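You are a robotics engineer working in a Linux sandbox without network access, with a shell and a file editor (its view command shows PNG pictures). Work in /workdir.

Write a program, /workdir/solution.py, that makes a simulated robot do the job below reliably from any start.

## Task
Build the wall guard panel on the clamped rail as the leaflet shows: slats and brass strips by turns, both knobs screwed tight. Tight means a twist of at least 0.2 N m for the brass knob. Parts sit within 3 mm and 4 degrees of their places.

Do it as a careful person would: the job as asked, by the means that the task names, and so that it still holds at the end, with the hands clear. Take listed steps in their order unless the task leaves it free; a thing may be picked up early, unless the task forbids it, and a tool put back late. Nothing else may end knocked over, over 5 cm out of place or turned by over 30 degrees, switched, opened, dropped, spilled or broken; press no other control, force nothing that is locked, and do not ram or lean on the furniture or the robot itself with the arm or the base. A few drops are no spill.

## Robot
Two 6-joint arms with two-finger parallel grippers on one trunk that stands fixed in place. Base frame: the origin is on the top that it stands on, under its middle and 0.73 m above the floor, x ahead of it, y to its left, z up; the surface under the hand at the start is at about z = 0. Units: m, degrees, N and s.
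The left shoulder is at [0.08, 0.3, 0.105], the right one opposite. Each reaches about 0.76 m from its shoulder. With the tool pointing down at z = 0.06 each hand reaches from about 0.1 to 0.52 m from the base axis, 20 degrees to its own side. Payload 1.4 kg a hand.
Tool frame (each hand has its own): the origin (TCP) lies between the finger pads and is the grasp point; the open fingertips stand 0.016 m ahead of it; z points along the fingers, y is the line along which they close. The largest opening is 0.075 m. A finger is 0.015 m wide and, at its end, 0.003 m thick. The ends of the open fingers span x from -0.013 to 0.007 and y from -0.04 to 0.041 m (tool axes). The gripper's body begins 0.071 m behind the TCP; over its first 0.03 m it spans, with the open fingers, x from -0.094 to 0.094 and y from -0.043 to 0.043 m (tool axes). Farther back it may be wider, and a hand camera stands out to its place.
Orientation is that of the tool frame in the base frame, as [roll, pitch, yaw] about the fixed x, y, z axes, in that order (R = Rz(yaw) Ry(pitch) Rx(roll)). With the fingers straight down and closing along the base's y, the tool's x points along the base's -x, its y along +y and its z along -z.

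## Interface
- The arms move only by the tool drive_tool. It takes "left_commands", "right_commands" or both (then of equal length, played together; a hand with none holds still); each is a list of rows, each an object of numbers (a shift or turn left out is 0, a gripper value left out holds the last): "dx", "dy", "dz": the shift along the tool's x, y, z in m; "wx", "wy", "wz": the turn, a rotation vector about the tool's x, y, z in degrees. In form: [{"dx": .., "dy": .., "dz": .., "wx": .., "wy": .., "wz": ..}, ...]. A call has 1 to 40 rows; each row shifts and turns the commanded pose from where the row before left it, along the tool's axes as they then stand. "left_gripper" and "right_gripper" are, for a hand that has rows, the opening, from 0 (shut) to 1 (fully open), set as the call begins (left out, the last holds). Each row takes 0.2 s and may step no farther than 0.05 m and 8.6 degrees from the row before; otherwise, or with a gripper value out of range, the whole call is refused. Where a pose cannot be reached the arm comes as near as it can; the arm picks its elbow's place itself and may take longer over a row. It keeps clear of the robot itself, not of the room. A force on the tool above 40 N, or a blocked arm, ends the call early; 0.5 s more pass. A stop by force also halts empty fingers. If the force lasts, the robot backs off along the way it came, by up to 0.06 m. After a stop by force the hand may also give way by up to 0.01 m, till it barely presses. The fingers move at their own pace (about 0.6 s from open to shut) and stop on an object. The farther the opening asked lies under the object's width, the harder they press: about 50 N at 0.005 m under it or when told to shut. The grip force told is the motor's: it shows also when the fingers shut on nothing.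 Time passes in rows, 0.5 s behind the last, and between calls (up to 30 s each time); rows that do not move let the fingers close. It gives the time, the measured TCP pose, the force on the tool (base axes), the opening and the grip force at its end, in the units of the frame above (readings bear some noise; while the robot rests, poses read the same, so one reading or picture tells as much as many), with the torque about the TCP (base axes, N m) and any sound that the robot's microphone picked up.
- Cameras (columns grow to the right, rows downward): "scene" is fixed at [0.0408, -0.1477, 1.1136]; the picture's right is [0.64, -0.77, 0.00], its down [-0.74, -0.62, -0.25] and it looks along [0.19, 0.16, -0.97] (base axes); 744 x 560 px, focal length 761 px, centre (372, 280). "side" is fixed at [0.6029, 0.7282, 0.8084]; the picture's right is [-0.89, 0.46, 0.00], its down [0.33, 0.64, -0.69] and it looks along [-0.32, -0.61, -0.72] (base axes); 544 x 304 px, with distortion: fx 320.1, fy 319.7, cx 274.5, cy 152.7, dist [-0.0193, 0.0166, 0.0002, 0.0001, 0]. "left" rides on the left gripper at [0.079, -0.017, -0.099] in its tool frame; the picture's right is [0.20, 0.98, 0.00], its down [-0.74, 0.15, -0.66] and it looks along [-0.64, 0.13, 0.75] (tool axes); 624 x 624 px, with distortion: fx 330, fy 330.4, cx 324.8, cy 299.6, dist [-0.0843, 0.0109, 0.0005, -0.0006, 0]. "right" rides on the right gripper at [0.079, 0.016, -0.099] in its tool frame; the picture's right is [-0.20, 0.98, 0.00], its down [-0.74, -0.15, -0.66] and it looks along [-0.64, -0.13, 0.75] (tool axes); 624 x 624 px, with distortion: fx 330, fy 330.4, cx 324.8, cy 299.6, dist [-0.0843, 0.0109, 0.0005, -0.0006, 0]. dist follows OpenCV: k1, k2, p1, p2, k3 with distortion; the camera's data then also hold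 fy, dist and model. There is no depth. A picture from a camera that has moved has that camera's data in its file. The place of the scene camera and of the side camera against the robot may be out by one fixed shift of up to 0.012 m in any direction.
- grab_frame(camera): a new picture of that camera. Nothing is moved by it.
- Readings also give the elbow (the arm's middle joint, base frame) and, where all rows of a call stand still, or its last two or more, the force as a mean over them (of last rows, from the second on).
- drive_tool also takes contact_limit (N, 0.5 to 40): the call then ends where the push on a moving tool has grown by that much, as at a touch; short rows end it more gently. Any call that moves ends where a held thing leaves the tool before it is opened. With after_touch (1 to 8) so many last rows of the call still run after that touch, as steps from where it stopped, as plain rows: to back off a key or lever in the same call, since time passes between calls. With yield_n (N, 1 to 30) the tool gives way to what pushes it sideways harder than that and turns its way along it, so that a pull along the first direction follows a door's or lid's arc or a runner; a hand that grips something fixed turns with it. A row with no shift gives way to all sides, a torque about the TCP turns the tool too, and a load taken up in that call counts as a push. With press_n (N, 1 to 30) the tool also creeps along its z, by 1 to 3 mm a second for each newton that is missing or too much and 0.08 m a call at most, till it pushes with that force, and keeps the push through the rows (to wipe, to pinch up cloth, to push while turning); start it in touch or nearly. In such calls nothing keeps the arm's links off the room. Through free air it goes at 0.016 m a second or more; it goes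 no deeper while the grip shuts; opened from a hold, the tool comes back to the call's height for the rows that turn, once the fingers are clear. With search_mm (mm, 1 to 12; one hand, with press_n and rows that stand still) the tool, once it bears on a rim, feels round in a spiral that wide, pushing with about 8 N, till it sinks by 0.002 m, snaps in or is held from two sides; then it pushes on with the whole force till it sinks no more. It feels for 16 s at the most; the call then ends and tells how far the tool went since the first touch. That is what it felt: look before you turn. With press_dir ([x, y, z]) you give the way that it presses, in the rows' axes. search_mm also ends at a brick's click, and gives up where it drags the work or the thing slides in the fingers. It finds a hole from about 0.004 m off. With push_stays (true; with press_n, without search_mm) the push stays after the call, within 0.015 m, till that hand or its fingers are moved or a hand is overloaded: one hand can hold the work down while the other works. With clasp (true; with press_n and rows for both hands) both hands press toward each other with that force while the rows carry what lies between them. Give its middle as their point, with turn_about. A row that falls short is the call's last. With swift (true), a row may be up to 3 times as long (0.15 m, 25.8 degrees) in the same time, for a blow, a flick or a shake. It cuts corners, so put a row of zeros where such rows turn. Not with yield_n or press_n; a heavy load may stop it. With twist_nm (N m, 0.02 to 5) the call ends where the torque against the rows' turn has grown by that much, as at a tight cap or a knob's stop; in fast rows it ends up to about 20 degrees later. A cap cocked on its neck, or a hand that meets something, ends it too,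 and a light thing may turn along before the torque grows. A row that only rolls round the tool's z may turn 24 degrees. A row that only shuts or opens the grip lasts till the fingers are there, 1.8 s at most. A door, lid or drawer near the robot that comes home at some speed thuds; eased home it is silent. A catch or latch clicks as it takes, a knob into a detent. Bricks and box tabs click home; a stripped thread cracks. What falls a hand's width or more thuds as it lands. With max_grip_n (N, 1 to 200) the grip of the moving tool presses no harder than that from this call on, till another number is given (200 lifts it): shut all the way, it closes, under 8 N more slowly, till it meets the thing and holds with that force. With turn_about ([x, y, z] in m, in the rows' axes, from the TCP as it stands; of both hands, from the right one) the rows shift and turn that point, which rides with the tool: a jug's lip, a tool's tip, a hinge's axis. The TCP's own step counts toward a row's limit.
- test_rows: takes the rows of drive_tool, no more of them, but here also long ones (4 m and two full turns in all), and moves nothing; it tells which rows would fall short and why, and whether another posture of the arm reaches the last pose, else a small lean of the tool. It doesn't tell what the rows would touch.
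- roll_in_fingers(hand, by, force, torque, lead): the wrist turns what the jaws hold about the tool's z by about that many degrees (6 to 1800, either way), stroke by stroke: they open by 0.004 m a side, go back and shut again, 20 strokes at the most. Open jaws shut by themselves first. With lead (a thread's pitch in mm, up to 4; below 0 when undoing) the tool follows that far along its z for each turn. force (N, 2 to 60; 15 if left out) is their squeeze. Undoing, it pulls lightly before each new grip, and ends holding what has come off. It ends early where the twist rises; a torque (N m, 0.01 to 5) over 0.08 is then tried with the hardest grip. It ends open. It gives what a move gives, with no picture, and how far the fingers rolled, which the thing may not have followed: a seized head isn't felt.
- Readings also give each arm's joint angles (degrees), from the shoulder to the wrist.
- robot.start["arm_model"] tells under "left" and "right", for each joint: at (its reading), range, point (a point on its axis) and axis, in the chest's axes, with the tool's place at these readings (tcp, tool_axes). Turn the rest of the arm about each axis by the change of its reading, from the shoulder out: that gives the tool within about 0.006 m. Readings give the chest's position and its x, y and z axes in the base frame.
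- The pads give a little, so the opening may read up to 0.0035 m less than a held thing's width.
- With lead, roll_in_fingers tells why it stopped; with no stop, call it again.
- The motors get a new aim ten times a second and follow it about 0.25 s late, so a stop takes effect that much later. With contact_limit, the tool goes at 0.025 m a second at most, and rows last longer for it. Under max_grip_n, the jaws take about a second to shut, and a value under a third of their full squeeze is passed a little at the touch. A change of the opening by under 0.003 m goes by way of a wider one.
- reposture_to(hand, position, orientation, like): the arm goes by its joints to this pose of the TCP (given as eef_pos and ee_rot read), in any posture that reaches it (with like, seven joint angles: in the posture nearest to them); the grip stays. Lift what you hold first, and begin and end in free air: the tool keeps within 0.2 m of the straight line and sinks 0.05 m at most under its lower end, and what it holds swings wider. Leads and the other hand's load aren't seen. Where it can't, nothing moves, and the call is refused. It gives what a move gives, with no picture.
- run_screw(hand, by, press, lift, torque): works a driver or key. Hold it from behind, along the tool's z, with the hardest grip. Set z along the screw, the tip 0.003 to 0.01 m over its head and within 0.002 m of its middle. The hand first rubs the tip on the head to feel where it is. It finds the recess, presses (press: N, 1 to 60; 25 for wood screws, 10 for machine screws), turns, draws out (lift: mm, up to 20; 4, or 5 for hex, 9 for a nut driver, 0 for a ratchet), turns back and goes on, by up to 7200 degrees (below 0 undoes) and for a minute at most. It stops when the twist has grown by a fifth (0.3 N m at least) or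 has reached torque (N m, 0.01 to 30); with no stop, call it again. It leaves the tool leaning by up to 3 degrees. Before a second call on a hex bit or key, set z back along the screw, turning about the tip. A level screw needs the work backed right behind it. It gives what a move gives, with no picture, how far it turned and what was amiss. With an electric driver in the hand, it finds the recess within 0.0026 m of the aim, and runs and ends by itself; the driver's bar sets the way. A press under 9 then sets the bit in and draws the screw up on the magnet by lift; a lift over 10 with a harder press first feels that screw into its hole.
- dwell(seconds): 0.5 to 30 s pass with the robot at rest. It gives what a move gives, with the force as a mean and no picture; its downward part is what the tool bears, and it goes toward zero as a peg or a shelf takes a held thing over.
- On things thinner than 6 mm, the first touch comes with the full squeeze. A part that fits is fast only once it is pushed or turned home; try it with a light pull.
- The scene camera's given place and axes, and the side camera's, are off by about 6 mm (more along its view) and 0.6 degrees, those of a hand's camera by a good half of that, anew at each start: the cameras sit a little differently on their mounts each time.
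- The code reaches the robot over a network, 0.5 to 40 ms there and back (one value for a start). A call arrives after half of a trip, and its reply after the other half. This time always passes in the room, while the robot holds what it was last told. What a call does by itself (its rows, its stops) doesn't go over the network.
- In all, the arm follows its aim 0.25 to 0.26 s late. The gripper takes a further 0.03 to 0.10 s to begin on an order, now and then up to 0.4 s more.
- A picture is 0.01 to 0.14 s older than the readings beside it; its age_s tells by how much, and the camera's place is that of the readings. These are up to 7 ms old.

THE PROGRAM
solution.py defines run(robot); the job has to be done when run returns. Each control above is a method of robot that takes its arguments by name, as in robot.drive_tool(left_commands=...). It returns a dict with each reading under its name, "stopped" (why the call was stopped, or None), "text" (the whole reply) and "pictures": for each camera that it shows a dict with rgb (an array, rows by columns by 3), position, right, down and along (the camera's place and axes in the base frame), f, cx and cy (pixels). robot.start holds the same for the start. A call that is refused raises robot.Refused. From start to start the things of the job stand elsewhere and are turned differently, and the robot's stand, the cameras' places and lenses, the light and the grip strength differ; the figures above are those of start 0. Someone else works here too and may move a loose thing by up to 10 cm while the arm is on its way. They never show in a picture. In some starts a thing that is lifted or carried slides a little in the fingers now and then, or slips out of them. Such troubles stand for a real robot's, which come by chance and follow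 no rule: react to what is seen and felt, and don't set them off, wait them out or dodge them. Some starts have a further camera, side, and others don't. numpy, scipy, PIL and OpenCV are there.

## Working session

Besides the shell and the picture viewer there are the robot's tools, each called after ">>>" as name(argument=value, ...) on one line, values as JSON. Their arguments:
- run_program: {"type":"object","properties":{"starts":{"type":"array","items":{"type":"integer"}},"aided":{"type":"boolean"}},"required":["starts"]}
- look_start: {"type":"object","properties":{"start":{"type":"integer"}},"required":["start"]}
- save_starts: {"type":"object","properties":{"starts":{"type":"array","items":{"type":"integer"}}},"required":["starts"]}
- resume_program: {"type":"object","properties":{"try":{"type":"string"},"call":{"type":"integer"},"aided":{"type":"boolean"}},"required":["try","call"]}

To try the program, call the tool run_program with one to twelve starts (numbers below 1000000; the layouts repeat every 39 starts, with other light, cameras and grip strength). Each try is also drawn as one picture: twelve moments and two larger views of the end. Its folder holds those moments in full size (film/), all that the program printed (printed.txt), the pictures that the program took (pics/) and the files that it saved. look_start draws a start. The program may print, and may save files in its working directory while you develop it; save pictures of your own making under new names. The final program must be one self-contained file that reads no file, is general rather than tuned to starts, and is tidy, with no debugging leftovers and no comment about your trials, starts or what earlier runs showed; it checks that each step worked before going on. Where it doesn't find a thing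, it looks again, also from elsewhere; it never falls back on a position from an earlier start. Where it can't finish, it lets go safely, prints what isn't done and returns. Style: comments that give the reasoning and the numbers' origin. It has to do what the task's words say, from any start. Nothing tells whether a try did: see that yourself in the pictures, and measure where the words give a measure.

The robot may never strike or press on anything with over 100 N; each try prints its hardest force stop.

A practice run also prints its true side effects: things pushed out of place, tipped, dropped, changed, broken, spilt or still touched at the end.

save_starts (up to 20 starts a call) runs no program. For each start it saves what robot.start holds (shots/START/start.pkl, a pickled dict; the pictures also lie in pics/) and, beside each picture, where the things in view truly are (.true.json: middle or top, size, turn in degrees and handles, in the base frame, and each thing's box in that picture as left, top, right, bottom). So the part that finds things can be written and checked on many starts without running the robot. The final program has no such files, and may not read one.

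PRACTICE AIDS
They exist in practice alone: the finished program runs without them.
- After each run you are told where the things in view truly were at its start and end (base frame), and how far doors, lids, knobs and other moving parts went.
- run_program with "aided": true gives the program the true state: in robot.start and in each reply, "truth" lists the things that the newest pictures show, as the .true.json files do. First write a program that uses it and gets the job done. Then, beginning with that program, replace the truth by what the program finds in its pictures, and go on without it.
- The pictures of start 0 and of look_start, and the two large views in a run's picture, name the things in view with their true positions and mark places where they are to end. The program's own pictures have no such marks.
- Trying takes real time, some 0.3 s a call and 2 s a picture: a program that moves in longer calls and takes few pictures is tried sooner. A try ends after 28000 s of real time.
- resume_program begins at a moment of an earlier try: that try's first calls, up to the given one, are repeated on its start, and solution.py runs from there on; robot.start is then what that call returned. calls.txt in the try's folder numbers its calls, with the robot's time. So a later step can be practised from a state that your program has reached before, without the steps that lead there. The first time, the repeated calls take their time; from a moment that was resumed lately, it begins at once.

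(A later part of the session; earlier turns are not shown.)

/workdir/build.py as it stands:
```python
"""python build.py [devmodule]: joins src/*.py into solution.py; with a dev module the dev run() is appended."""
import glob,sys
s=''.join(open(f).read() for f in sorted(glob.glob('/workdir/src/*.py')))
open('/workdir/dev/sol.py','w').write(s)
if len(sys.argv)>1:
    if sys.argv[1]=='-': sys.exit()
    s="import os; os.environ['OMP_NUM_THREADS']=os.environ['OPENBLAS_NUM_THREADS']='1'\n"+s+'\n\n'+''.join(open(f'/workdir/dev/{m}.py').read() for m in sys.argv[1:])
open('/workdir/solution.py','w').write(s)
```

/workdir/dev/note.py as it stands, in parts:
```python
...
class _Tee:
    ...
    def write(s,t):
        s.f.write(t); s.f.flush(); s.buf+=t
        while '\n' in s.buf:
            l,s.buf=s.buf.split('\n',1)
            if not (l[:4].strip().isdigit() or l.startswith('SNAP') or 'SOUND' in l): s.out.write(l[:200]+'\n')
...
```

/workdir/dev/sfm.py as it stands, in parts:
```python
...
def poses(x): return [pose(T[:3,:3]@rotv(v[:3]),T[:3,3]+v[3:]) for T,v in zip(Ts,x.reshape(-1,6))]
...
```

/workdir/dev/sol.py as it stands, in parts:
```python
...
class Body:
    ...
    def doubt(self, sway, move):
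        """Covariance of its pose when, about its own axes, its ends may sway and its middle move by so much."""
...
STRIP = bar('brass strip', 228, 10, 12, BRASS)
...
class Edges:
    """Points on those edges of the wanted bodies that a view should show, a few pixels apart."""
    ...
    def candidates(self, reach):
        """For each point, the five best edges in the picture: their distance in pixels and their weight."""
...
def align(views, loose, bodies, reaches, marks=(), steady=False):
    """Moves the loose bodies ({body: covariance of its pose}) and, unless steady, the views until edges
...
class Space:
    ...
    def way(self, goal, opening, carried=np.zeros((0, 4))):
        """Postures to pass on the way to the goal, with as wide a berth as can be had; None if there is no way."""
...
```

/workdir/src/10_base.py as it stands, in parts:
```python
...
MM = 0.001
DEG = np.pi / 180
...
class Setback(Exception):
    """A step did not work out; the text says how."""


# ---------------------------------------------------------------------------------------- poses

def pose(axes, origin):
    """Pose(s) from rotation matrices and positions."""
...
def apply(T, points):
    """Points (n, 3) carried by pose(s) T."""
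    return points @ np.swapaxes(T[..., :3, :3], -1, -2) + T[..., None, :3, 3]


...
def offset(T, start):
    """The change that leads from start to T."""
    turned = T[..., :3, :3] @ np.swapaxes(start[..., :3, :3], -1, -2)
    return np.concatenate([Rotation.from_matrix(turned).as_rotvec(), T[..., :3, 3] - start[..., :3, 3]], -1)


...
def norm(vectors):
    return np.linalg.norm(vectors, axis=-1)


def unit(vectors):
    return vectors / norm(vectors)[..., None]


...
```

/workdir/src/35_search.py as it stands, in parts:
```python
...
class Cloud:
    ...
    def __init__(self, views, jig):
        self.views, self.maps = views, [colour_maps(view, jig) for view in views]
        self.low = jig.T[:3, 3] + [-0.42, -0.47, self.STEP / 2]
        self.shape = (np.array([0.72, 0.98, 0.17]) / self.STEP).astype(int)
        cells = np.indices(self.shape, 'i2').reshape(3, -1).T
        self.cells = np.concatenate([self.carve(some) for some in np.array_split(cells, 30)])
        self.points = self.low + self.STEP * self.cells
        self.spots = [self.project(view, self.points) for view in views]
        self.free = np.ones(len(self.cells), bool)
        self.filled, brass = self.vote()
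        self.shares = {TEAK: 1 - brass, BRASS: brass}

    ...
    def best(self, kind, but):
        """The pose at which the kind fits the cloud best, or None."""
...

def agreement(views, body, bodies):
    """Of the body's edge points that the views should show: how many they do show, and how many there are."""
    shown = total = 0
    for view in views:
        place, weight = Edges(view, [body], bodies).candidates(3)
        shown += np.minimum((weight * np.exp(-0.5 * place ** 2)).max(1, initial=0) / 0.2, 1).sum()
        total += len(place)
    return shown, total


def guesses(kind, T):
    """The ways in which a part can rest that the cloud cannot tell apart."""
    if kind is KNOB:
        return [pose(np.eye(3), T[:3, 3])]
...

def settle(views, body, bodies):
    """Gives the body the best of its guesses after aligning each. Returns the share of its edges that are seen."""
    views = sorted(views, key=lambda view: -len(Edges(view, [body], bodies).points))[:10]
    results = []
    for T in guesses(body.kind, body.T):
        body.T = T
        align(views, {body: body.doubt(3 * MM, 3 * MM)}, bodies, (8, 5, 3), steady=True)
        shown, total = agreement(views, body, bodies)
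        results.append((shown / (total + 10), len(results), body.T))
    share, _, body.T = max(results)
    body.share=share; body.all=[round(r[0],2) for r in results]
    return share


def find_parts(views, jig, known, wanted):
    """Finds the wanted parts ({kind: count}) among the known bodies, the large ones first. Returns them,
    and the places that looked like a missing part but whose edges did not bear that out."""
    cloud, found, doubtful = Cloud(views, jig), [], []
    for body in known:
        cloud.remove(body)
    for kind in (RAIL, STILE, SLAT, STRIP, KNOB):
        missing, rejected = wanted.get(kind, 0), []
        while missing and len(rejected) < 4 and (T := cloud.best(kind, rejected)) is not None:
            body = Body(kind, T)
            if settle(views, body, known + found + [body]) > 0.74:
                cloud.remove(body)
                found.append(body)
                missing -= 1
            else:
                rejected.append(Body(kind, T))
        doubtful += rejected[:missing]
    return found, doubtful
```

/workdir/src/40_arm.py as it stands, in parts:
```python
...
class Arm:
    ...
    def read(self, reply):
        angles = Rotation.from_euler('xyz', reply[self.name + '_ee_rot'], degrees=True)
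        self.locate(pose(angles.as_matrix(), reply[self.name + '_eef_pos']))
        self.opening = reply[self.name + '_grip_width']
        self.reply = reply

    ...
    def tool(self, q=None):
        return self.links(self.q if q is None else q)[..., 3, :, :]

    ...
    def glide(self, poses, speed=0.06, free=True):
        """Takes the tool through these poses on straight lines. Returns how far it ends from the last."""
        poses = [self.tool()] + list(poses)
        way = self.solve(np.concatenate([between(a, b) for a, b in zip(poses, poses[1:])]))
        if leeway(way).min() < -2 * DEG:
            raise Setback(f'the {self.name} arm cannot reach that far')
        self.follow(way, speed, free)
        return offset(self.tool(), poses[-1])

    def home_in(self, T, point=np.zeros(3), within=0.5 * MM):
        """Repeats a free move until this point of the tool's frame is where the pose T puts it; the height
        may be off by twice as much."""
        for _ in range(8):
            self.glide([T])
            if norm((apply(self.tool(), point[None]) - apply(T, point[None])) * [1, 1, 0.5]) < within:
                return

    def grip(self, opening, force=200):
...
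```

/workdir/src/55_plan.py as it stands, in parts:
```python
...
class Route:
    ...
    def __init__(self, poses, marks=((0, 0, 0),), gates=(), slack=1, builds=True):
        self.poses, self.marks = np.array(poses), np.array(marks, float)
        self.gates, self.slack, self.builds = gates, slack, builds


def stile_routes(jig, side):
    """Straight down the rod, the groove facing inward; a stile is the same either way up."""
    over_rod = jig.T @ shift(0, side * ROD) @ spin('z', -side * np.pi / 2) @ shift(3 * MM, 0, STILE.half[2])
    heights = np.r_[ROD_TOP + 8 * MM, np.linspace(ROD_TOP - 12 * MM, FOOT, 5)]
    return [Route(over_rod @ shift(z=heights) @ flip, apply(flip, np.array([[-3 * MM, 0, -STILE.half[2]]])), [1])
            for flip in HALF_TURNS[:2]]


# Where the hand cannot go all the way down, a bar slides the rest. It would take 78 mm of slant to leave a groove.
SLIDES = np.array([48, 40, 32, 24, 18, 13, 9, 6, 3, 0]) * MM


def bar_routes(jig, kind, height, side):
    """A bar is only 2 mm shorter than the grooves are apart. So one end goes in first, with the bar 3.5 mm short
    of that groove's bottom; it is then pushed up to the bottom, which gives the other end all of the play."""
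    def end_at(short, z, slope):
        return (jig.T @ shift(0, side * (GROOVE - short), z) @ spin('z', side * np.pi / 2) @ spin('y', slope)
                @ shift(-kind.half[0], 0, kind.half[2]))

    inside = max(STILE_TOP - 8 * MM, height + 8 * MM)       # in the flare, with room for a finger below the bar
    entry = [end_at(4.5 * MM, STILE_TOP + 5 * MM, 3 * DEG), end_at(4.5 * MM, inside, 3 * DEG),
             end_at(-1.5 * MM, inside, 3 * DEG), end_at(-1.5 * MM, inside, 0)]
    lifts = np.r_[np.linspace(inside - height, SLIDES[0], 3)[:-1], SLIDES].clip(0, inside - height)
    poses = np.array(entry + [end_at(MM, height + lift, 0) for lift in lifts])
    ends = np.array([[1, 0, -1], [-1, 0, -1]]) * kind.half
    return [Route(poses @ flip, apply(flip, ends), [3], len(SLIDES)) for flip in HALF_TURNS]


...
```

```bash
cd /workdir && ls runs/ && cat runs/012_start24/notes.txt | cut -c1-170 | head -150
```

```text
003_start0
004_start25
004_start36
005_start36
006_start4
007_start17
007_start19
007_start20
007_start21
007_start24
007_start25
007_start3
007_start33
007_start36
007_start38
007_start4
007_start7
008_start19
008_start38
009_start19
010_start19
011_start19
011_start4
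012_start19
012_start24
012_start36
013_start36
014_start19
  50  113s found 15 49.48
SNAP 50
  55  159s take  slat [ -1. 168.   4.] l6.7(t0/0 u40 w18 fall0) 0.95 [ 0.   0.1 -0.   0.4 -0.5  0.1] l0.8
  59  167s grip  l w17.0 g54 F[ 0.2 -0.6  0.3]
  65  180s load  l w17.0 g54 F[0.8 0.5 0.7] 0.89 [ 0.5 -0.2 -0.  -0.4 -1.1 -0.5] l1.1 r1.5 s0.7
  68  185s lined [ 0.3 -0.4 -0.2] 1.9mm
  70  190s set   [ 0.  -0.1 -0.   0.3  1.2  0.5] l w17.0 g54 F[-1.4  0.  -0.5]
  74  194s seat  l w27.8 g0 F[-0.5  0.3 -0.7] 0.95 [-0.1  0.1 -0.   0.9  0.5 -0.3] l0.8 r1.5
SNAP 74
  81  223s take  stile [71.  5. 75.] l1.0(t66/66 u5 w36 fall0) 0.95 [ 0.1  0.3 -0.1  0.1  0.2  0. ] l2.5
  84  229s grip  l w35.4 g54 F[0.1 1.5 0.3]
  91  245s load  l w35.4 g54 F[ 0.6  0.9 -1.8] 0.88 [ 0.3  0.2  0.3  2.2  0.8 -0.1] l0.6 r0.4 s1.8
  96  254s lined [-0.3 -0.1  0.3] 0.9mm
  97  257s entry [ 0.  -0.3  0.1  0.4  0.6  2.2] l w35.4 g54 F[ 0.  -0.5 -0.4]
 100  257s load  l w35.4 g54 F[ 0.  -0.5 -0.4] 0.87 [-0.  -0.1 -0.1 -0.6 -0.5 -0.2] l0.5 r0.2 s2.1
 100  257s in    [-0.3 -0.4  2.1]
 102  262s down  [ 0.3 -0.1  0.   0.1 -0.8 -0.1] l w35.8 g8 F[-0.2 -0.2 -0.3]
 103  264s down  [ 0.1 -0.2  0.2  0.4 -0.5 -0.3] l w35.8 g8 F[-0.1 -0.6 -0.8]
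 104  267s down  [-0.1 -0.3  0.2  0.6 -0.7  1.7] l w35.8 g8 F[-0.1 -1.7 -0.2]
 105  269s down  [-0.5 -0.5  0.2  0.8 -0.6  4.1] l w35.8 g8 F[-0.5 -0.7 -0.7]
 106  272s down  [-0.6 -0.5 -0.   0.5 -0.9  5.7] l w35.8 g9 F[ 0.6 -1.3  0.3]
 107  275s down  [-0.6 -0.6  0.1  0.7 -1.1  5.7] l w35.8 g8 F[-0.2 -0.8  0.8]
 108  277s down  [-0.6 -0.7 -0.   0.6 -1.1  7. ] l w35.8 g8 F[ 0.7 -0.6  0.7]
 109  279s down  [-0.1 -0.4 -0.   0.3 -0.8  2.3] l w35.8 g8 F[-0.4 -0.1 -1.6]
 110  280s down  [-0.1 -0.4  0.2  0.6 -0.6  2.3] l w35.8 g9 F[ 0.6  0.3 -0.5]
 111  281s down  [-0.1 -0.4  0.1  0.6 -0.6  2.3] l w35.8 g8 F[ 0.3  0.4 -1.7]
 112  282s down  [-0.1 -0.4  0.1  0.8 -0.6  2.2] l w35.8 g8 F[-0.6 -0.7 -1. ]
 113  283s down  [-0.1 -0.4  0.1  0.8 -0.6  2.1] l w35.8 g8 F[ 0.1 -2.2 -0.2]
 114  284s down  [-0.1 -0.4  0.1  0.8 -0.6  2.1] l w35.8 g8 F[ 0.8 -1.1 -0.6]
 115  286s down  [-0.1 -0.4  0.1  0.8 -0.6  2.1] l w35.8 g8 F[-0.8 -1.4 -0.1]
 119  289s seat  l w45.9 g0 F[-0.5  1.  -1.1] 0.95 [-0.   0.3  0.  -0.3  0.7  0.6] l1.5 r0.6
SNAP 119
 127  318s take  stile [-272.   41.   76.] r2.3(t66/66 u2 w36 fall0) 0.95 [ 0.   0.2 -0.7  0.4  0.2  0.1] r1.1
 137  336s grip  r w35.4 g54 F[1.2 0.1 3. ]
 145  356s load  r w35.4 g54 F[-0.3  2.   0.5] 0.96 [ 0.   0.   0.3  2.7 -0.3 -1. ] r2.1 l1.2 s3.8
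 151  365s lined [0.2 0.4 0.2] 6.9mm
 154  365s load  r w35.4 g54 F[-0.2 -0.5 -1.1] 0.96 [-0.  -0.1  0.  -0.4  0.3  1. ] r1.6 l1.2 s3.7
 161  379s lined [ 0.3 -0.1  0.2] 2.2mm
 162  383s entry [ 0.8 -0.3 -0.  -0.3 -0.4  2.4] r w35.4 g55 F[-0.2  1.2 -0.7]
 165  383s load  r w35.4 g55 F[-0.2  1.2 -0.7] 0.95 [ 0.  -0.   0.1 -0.7  0.2 -0.3] r1.2 l0.9 s3.5
 165  383s in    [-0.2 -1.2  2.2]
 167  387s down  [ 1.  -0.4  0.1 -0.5  0.1 -0.9] r w35.8 g8 F[ 0.3  2.5 -0.1]
 168  390s down  [ 1.8 -0.5  0.  -0.3  0.4  3.6] r w35.8 g8 F[0.8 2.1 0. ]
 169  393s down  [ 2.2 -1.2  0.1  0.1  0.7 10.7] r w35.8 g8 F[1.3 2.1 0.2]
 170  395s down  [ 1.4 -1.2  0.2 -0.   0.8  8.3] r w35.8 g8 F[1.6 1.8 1. ]
 171  398s down  [ 1.9 -1.2  0.5  0.6  1.4 10.3] r w36.0 g8 F[ 0.  -0.3 -0.7]
 172  401s down  [ 1.5 -1.   0.5 -0.5  1.3  9.1] r w36.0 g8 F[1.3 2.1 0.7]
 173  404s down  [ 1.2 -0.9  0.3 -0.2  1.   7.7] r w35.8 g8 F[1.7 2.5 0.3]
 174  406s down  [ 1.2 -0.7  0.3 -0.   1.   7.6] r w35.8 g8 F[1.4 1.3 0.5]
 175  408s down  [ 1.1 -0.7  0.4 -0.   1.   5.4] r w35.8 g8 F[ 0.8  0.4 -1. ]
 176  410s down  [ 1.  -0.4  0.5 -0.3  1.2  4.2] r w35.8 g8 F[ 1.   1.1 -0.8]
 177  412s down  [ 0.9 -0.1  0.6 -0.3  1.1  2.2] r w35.8 g8 F[ 1.5  1.  -1.5]
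 178  414s down  [ 0.9 -0.1  0.6  0.   0.9  2.3] r w35.8 g8 F[ 0.1  2.1 -0.4]
 179  416s down  [ 0.9 -0.1  0.6  0.   0.9  2.3] r w35.8 g8 F[0.7 1.9 0. ]
 180  418s down  [ 0.9 -0.1  0.5 -0.2  1.   2.1] r w35.8 g8 F[ 1.5  1.4 -1.4]
 184  423s seat  r w45.9 g0 F[0.4 0.2 0.2] 0.90 [-0.1  0.5  0.2 -0.6 -1.1  0.8] r1.0 l0.3
SNAP 184
 189  441s take  slat [-22. 244.  15.] l2.7(t24/24 u41 w10 fall3) 0.92 [ 0.   0.1 -0.3 -0.1 -0.4  0.1] l1.2
 192  448s grip  l w9.1 g54 F[-0.2 -0.3  0.5]
 199  462s load  l w9.0 g54 F[ 0.3  0.  -0.5] 0.95 [ 0.1 -0.7  0.  -0.6 -1.6  0.7] l0.9 r0.8 s2.9
 201  466s lined [ 0.2 -0.3 -0.2  0.7 -0.3 -0. ] 3.3mm
 204  466s load  l w9.0 g54 F[ 0.5 -0.1 -0.2] 0.96 [ 0.1 -0.1 -0.  -0.1 -0.4  0.1] l1.1 r0.8 s3.4
 212  478s lined [ 0.2 -0.  -1.3  0.1 -0.  -1.4] 0.5mm
 213  480s entry [-0.1 -0.1  0.2 -0.1 -0.6  0.5] l w9.0 g54 F[ 0.8 -0.8 -0.8]
 214  482s entry [-0.2 -0.2  0.4  0.8 -2.2  0.8] l w9.0 g53 F[ 0.3 -0.9  0.1]
 215  484s entry [-1.  -0.4  0.1  0.3 -2.8  3.3] l w9.0 g54 F[-0.4 -0.7 -0.3]
 218  484s load  l w9.0 g54 F[-0.4 -0.7 -0.3] 0.94 [-0.1  0.1  0.2  0.7  0.8  0. ] l0.6 r0.8 s2.6
 218  484s in    [ 0.1 -1.9  0.4  1.1 -1.9  5.3]
 222  488s load  l w9.0 g54 F[-0.1  1.1 -1.1] 0.96 [ 0.1 -0.  -0.2 -0.6 -0.4 -0.1] l0.9 r0.9 s2.9
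 227  496s lined [-0.2  0.1  0.4 -0.3  0.1  0.4] 1.8mm
 228  498s entry [ 0.1  0.   0.1  0.3 -0.2 -2.1] l w9.0 g54 F[ 0.4 -0.7  0.4]
 229  500s entry [-0.3 -0.  -0.1 -0.7 -1.9 -1.1] l w9.0 g54 F[-0.2 -0.1 -0.8]
 230  502s entry [-0.9  0.  -0.1 -0.4 -2.5  1.3] l w9.0 g53 F[ 2.1 -0.9  0.3]
 233  502s load  l w9.0 g53 F[ 2.1 -0.9  0.3] 0.94 [-0.1  0.1  0.2  0.5  0.3  0.2] l0.6 r0.8 s2.4
 233  502s in    [-0.4 -1.9 -1.5 -0.1 -1.8  2.7]
 234  506s down  [-0.3  0.   0.  -0.5 -0.4 -0.7] l w9.0 g54 F[ 0.9 -0.5  0.1]
 235  508s down  [-0.4 -0.1 -0.1 -0.4 -1.2 -0.9] l w9.0 g54 F[0.9 0.1 1. ]
 236  511s down  [-0.5 -0.2  0.   0.5 -0.5  1.7] l w9.0 g54 F[-1.5  1.1 -0.1]
 237  514s down  [-0.5 -0.3 -0.  -0.5 -0.8  1.9] l w9.0 g54 F[-0.5  0.5  0.9]
 238  517s down  [-0.4 -0.2  0.  -0.4 -0.9  1.4] l w9.0 g54 F[ 1.3 -0.7  0.6]
 242  522s seat  l w20.0 g0 F[-1.1  0.7 -0.4] 0.85 [-0.3 -0.5 -0.   0.1 -0.3  0.1] l0.5 r0.9
SNAP 242
 246  535s take  brass strip [ -21. -318.   12.] r4.2(t3/90 u0 w12 fall18) 0.82 [ 0.  -0.   0.1  0.7 -0.1 -0. ] r1.1
 249  541s grip  r w9.1 g54 F[ 0.  -0.1  1.1]
 256  557s load  r w9.1 g54 F[0.4 0.3 0.4] 0.76 [ 0.4  0.2  0.7  1.6 -2.3  0.1] r1.5 l1.7 s1.0
 260  563s lined [0.3 0.3 0.  0.2 0.3 0.7] 5.9mm
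 263  563s load  r w9.1 g54 F[ 0.  -0.4 -0.5] 0.75 [ 0.   0.3 -0.  -0.2  0.2 -0.2] r1.6 l1.6 s0.8
 267  571s lined [ 0.1 -0.   0.  -0.1  0.  -1.1] 1.6mm
 268  574s entry [-0.5  0.1  0.6  0.4  1.1  1.7] r w9.1 g54 F[-0.2  0.   0.2]
 269  576s entry [-0.6  0.1  1.  -0.3  3.5  1. ] r w9.1 g54 F[-0.9 -0.3  0.2]
 270  578s entry [-0.1 -0.1  0.5  0.9  1.5  1.7] r w9.1 g54 F[ 0.5 -0.7  0.4]
 273  578s load  r w9.1 g54 F[ 0.5 -0.7  0.4] 0.76 [-0.1  0.1  0.3 -0.8  1.5  0.7] r0.7 l1.6 s0.6
 273  578s in    [ 1.9  2.   1.3 -1.7  1.9  0.7]
 274  581s down  [ 0.8 -1.   0.6  0.8  1.6 29.1] r w9.1 g54 F[-0.7 -1.9 10.3]
 275  585s down  [ 0.8 -1.1  0.6  0.4  2.2 29.9] r w9.1 g54 F[-0.9 -1.9 12.3]
 276  588s down  [ 0.9 -1.1  0.3  0.9  2.4 30.2] r w9.1 g54 F[-1.3 -1.5 10.3]
 277  592s down  [ 0.7 -1.   0.2  0.7  2.5 29.9] r w9.1 g54 F[-1.4 -2.7 11.7]
 278  595s down  [ 0.7 -1.   0.2  0.8  2.5 30.1] r w9.1 g54 F[-1.7 -2.2 11.6]
 279  598s down  [ 0.6 -1.   0.1  0.6  2.7 30. ] r w9.1 g54 F[-0.5 -1.9 11.7]
 280  602s down  [ 0.7 -1.   0.1  0.7  2.6 30. ] r w9.1 g54 F[-1.4 -2.1 11. ]
 281  605s down  [ 0.7 -1.   0.3  0.6  2.6 30.1] r w9.1 g55 F[-1.6 -1.2 12.4]
 282  608s down  [ 0.7 -0.9  0.2  0.9  2.4 29.9] r w9.1 g54 F[-1.1 -1.6 11.6]
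 283  612s down  [ 0.6 -1.   0.3  0.5  2.7 30.1] r w9.1 g54 F[-1.1 -1.5 10.8]
 284  615s down  [ 0.6 -0.9  0.3  1.2  2.5 29.7] r w9.1 g54 F[-1.3 -1.9 12.1]
 285  618s down  [ 0.9 -1.3  0.2  1.   2.6 30.1] r w9.1 g54 F[-0.6 -2.3 12.1]
 286  622s down  [ 0.8 -1.1  0.4  0.7  2.8 29.9] r w9.1 g54 F[-1.8 -1.2 11.1]
 287  625s down  [ 0.7 -1.   0.2  0.8  2.7 30. ] r w9.1 g54 F[-0.5 -2.6 11.2]
 291  629s seat  r w22.2 g0 F[ 0.6 -0.3  0.1] 0.44 [-0.   0.1  0.2  5.1  0.   0.1] r1.3 l1.8
SNAP 291
   SOUND 293 heard: thud
 297  649s take  slat [-19. 280.  14.] l2.9(t24/24 u48 w10 fall3) 0.91 [ 0.   0.  -0.   0.2 -0.3  0.2] l0.9
 300  655s grip  l w9.0 g54 F[-1.5  0.5  0.6]
   STOP 302 stopped in row 7 (left hand): the held thing left the tool; the commanded pose is now the measured one
SETBACK the left arm was stopped: stopped in row 7 (left hand): the held thing left the tool; the commanded pose is now the measured one
END 302 659.6 82 76.820393289
```

```bash
cd /workdir && cp -r src tmp/src_1230 && python - <<'E'
import re
def sub(f,a,b,n=1):
    s=open(f).read(); assert s.count(a)>=1,(f,a); open(f,'w').write(s.replace(a,b) if n==0 else s.replace(a,b,n))
sub('src/10_base.py','''    """A step did not work out; the text says how."""
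''','''    """A step did not work out; the text says how."""


class NoWay(Setback):
    """The arm has not moved, because it found no way."""
''')
# home_in
sub('src/40_arm.py','''    def home_in(self, T, point=np.zeros(3), within=0.5 * MM):
        """Repeats a free move until this point of the tool's frame is where the pose T puts it; the height
        may be off by twice as much."""
        for _ in range(8):
            self.glide([T])
            if norm((apply(self.tool(), point[None]) - apply(T, point[None])) * [1, 1, 0.5]) < within:
                return
''','''    def home_in(self, T, across, height, points=np.zeros((1, 3))):
        """Repeats a free move until these points of the tool's frame are so near to where the pose T puts them."""
        for _ in range(6):
            self.glide([T])
            if norm((apply(self.tool(), points) - apply(T, points)) / [across, across, height]).max() < 1:
                return
''')
sub('src/40_arm.py',"raise Setback(f'the {self.name} arm cannot reach that far')","raise NoWay(f'the {self.name} arm cannot reach that far')")
# Route
sub('src/55_plan.py','''        self.gates, self.slack, self.builds = gates, slack, builds
''','''        self.gates, self.slack, self.builds = gates, slack, builds

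    def miss(self, T, number):
        """How far each mark of a part at T is from where that pose of the route puts it."""
        return apply(T, self.marks) - apply(self.poses[number], self.marks)

    def guides(self, T):
        """Whether a part at T is past the last gate, so that it can only go straight up or down."""
        return bool(self.builds and norm(self.miss(T, -1)[:, :2]).max() < 5 * MM and norm(offset(T, self.poses[-1])[:3]) < 15 * DEG
                    and self.miss(T, self.gates[-1])[:, 2].max() < 6 * MM)

    def seats(self, T):
        """Whether it is in its place, with some room to the 3 mm and 4 degrees that are asked for."""
        change = offset(T, self.poses[-1])
        return norm(change[3:]) < 2.8 * MM and norm(change[:3]) < 4 * DEG and self.miss(T, -1)[:, 2].max() < 2.5 * MM
''')
sub('src/55_plan.py','''             end_at(-1.5 * MM, inside, 3 * DEG), end_at(-1.5 * MM, inside, 0)]''','''             end_at(-0.5 * MM, inside, 3 * DEG), end_at(0, inside, 0)]''')
sub('src/55_plan.py',"with the bar 3.5 mm short\n","with the bar 4.5 mm short\n")
# search
sub('src/35_search.py','[0.72, 0.98, 0.17]','[0.72, 0.98, 0.21]')
sub('src/35_search.py','''def agreement(views, body, bodies):
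    """Of the body's edge points that the views should show: how many they do show, and how many there are."""
    shown = total = 0
    for view in views:
        place, weight = Edges(view, [body], bodies).candidates(3)
        shown += np.minimum((weight * np.exp(-0.5 * place ** 2)).max(1, initial=0) / 0.2, 1).sum()
        total += len(place)
    return shown, total
''','''def agreement(views, body, bodies):
    """The share of the body's edges that the views do show, of those that they should. The ends of a bar
    count by themselves as well, since its long edges look the same wherever it lies along them."""
    shown, ends = [], []
    for view in views:
        edges = Edges(view, [body], bodies)
        place, weight = edges.candidates(3)
        shown.append(np.minimum((weight * np.exp(-0.5 * place ** 2)).max(1, initial=0) / 0.2, 1))
        ends.append(np.abs(unit(edges.gain) @ body.T[:3, 0]) * body.kind.half[0] > 0.04)
    shown, ends = np.concatenate(shown), np.concatenate(ends)
    body.detail = (round(shown.sum() / (len(shown) + 10), 2), len(shown), round(shown[ends].sum() / max(ends.sum(), 1), 2), int(ends.sum()))
    return min(shown.sum() / (len(shown) + 10), 0.3 + (shown[ends].sum() + 5) / (ends.sum() + 5))
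''')
sub('src/35_search.py','''def settle(views, body, bodies):
    """Gives the body the best of its guesses after aligning each. Returns the share of its edges that are seen."""
    views = sorted(views, key=lambda view: -len(Edges(view, [body], bodies).points))[:10]
    results = []
    for T in guesses(body.kind, body.T):
        body.T = T
        align(views, {body: body.doubt(3 * MM, 3 * MM)}, bodies, (8, 5, 3), steady=True)
        shown, total = agreement(views, body, bodies)
        results.append((shown / (total + 10), len(results), body.T))
    share, _, body.T = max(results)
    body.share=share; body.all=[round(r[0],2) for r in results]
    return share
''','''def settle(views, body, bodies, poses):
    """Aligns the body from each of these poses and leaves it at the best. Returns whether it is really there."""
    views = sorted(views, key=lambda view: -len(Edges(view, [body], bodies).points))[:10]
    results = []
    for T in poses:
        body.T = T
        align(views, {body: body.doubt(3 * MM, 3 * MM)}, bodies, (8, 5, 3), steady=True)
        results.append((agreement(views, body, bodies), body.T))
    # A strip looks much the same upright and flat, and most stand upright; the grip will tell.
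    favour = np.r_[0.05 * (body.kind is STRIP), np.zeros(len(results) - 1)]
    share, body.T = results[np.argmax(favour + [share for share, _ in results])]
    body.all=[round(r[0],2) for r in results]
    return share > 0.72
''')
sub('src/35_search.py',"if settle(views, body, known + found + [body]) > 0.74:","if settle(views, body, known + found + [body], guesses(kind, T)):")
E
python build.py - ; ls tmp/*.py; cat tmp/p1.py; grep -l find_parts tmp/*.py dev/*.py
```

```text
tmp/c1.py
tmp/c2.py
tmp/c3.py
tmp/c4.py
tmp/d1.py
tmp/d2.py
tmp/d3.py
tmp/d4.py
tmp/d5.py
tmp/d6.py
tmp/f1.py
tmp/f2.py
tmp/f3.py
tmp/f4.py
tmp/f5.py
tmp/f6.py
tmp/f7.py
tmp/fr.py
tmp/fx.py
tmp/list.py
tmp/list2.py
tmp/ortho.py
tmp/p1.py
tmp/p2.py
tmp/p3.py
tmp/p4.py
tmp/p5.py
tmp/q1.py
tmp/q2.py
tmp/q3.py
tmp/q4.py
tmp/q5.py
tmp/short.py
tmp/sv.py
tmp/t1.py
tmp/w1.py
tmp/w2.py
import sys; sys.path.insert(0,'/workdir/dev')
from lab import *
for s in map(int,sys.argv[1:]):
    arms,jig,room,P=world(s); t0=time.process_time(); o=[]
    J=Tactics.__new__(Tactics); J.arms,J.jig,J.furniture,J.parts=arms,jig,room,P
    def move(q): q.part.T=q.route.poses[-1]; q.part.staged=True
    def step(k,routes):
        for _ in range(5):
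            p=J.choose(k,routes)
            if p is None or p.route.builds: break
            o.append('{'+p.part.kind.name+describe(p)+'}'); move(p)
        else: p=None
        L=J.loose(k)
        o.append(describe(p)+('' if p else f'[{k.name} '+' '.join(str(((b.T[:3,3]-jig.T[:3,3])/MM).round()) for b in L)+']'))
        b=p.part if p else L[0] if L else Body(k,np.eye(4))
        b.T=(p.route if p else routes(arms[0])[0]).poses[-1]; b.built=True
        if b not in P: P.append(b)
        return b
    def early():
        for _ in range(4):
            q=J.rescue()
            if not q: break
            o.append('{EARLY %s %s '%(q.part.kind.name,((q.part.T[:3,3]-jig.T[:3,3])/MM).round())+describe(q)+'}'); move(q)
    sides=[1,-1]
    for _ in range(2):
        early(); b=step(STILE,lambda a:[r for sd in sides for r in stile_routes(jig,sd)]); sides.remove(np.sign((inv(jig.T)@b.T)[1,3]))
    z=FOOT; early(); o.append('\n   ')
    for k in [SLAT,STRIP]*5:
        step(k,lambda a:bar_routes(jig,k,z,a.side)); z+=2*k.half[2]
    o.append('\n   '); step(RAIL,lambda a:rail_routes(jig,a.side))
    sides=[1,-1]
    for _ in range(2):
        b=step(KNOB,lambda a:[r for sd in sides for r in knob_routes(jig,sd)]); sides.remove(np.sign((inv(jig.T)@b.T)[1,3]))
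    print(s,FX[s],' '.join(o),f't{time.process_time()-t0:.0f}',flush=True)
tmp/d2.py
dev/sol.py
dev/x2.py
```

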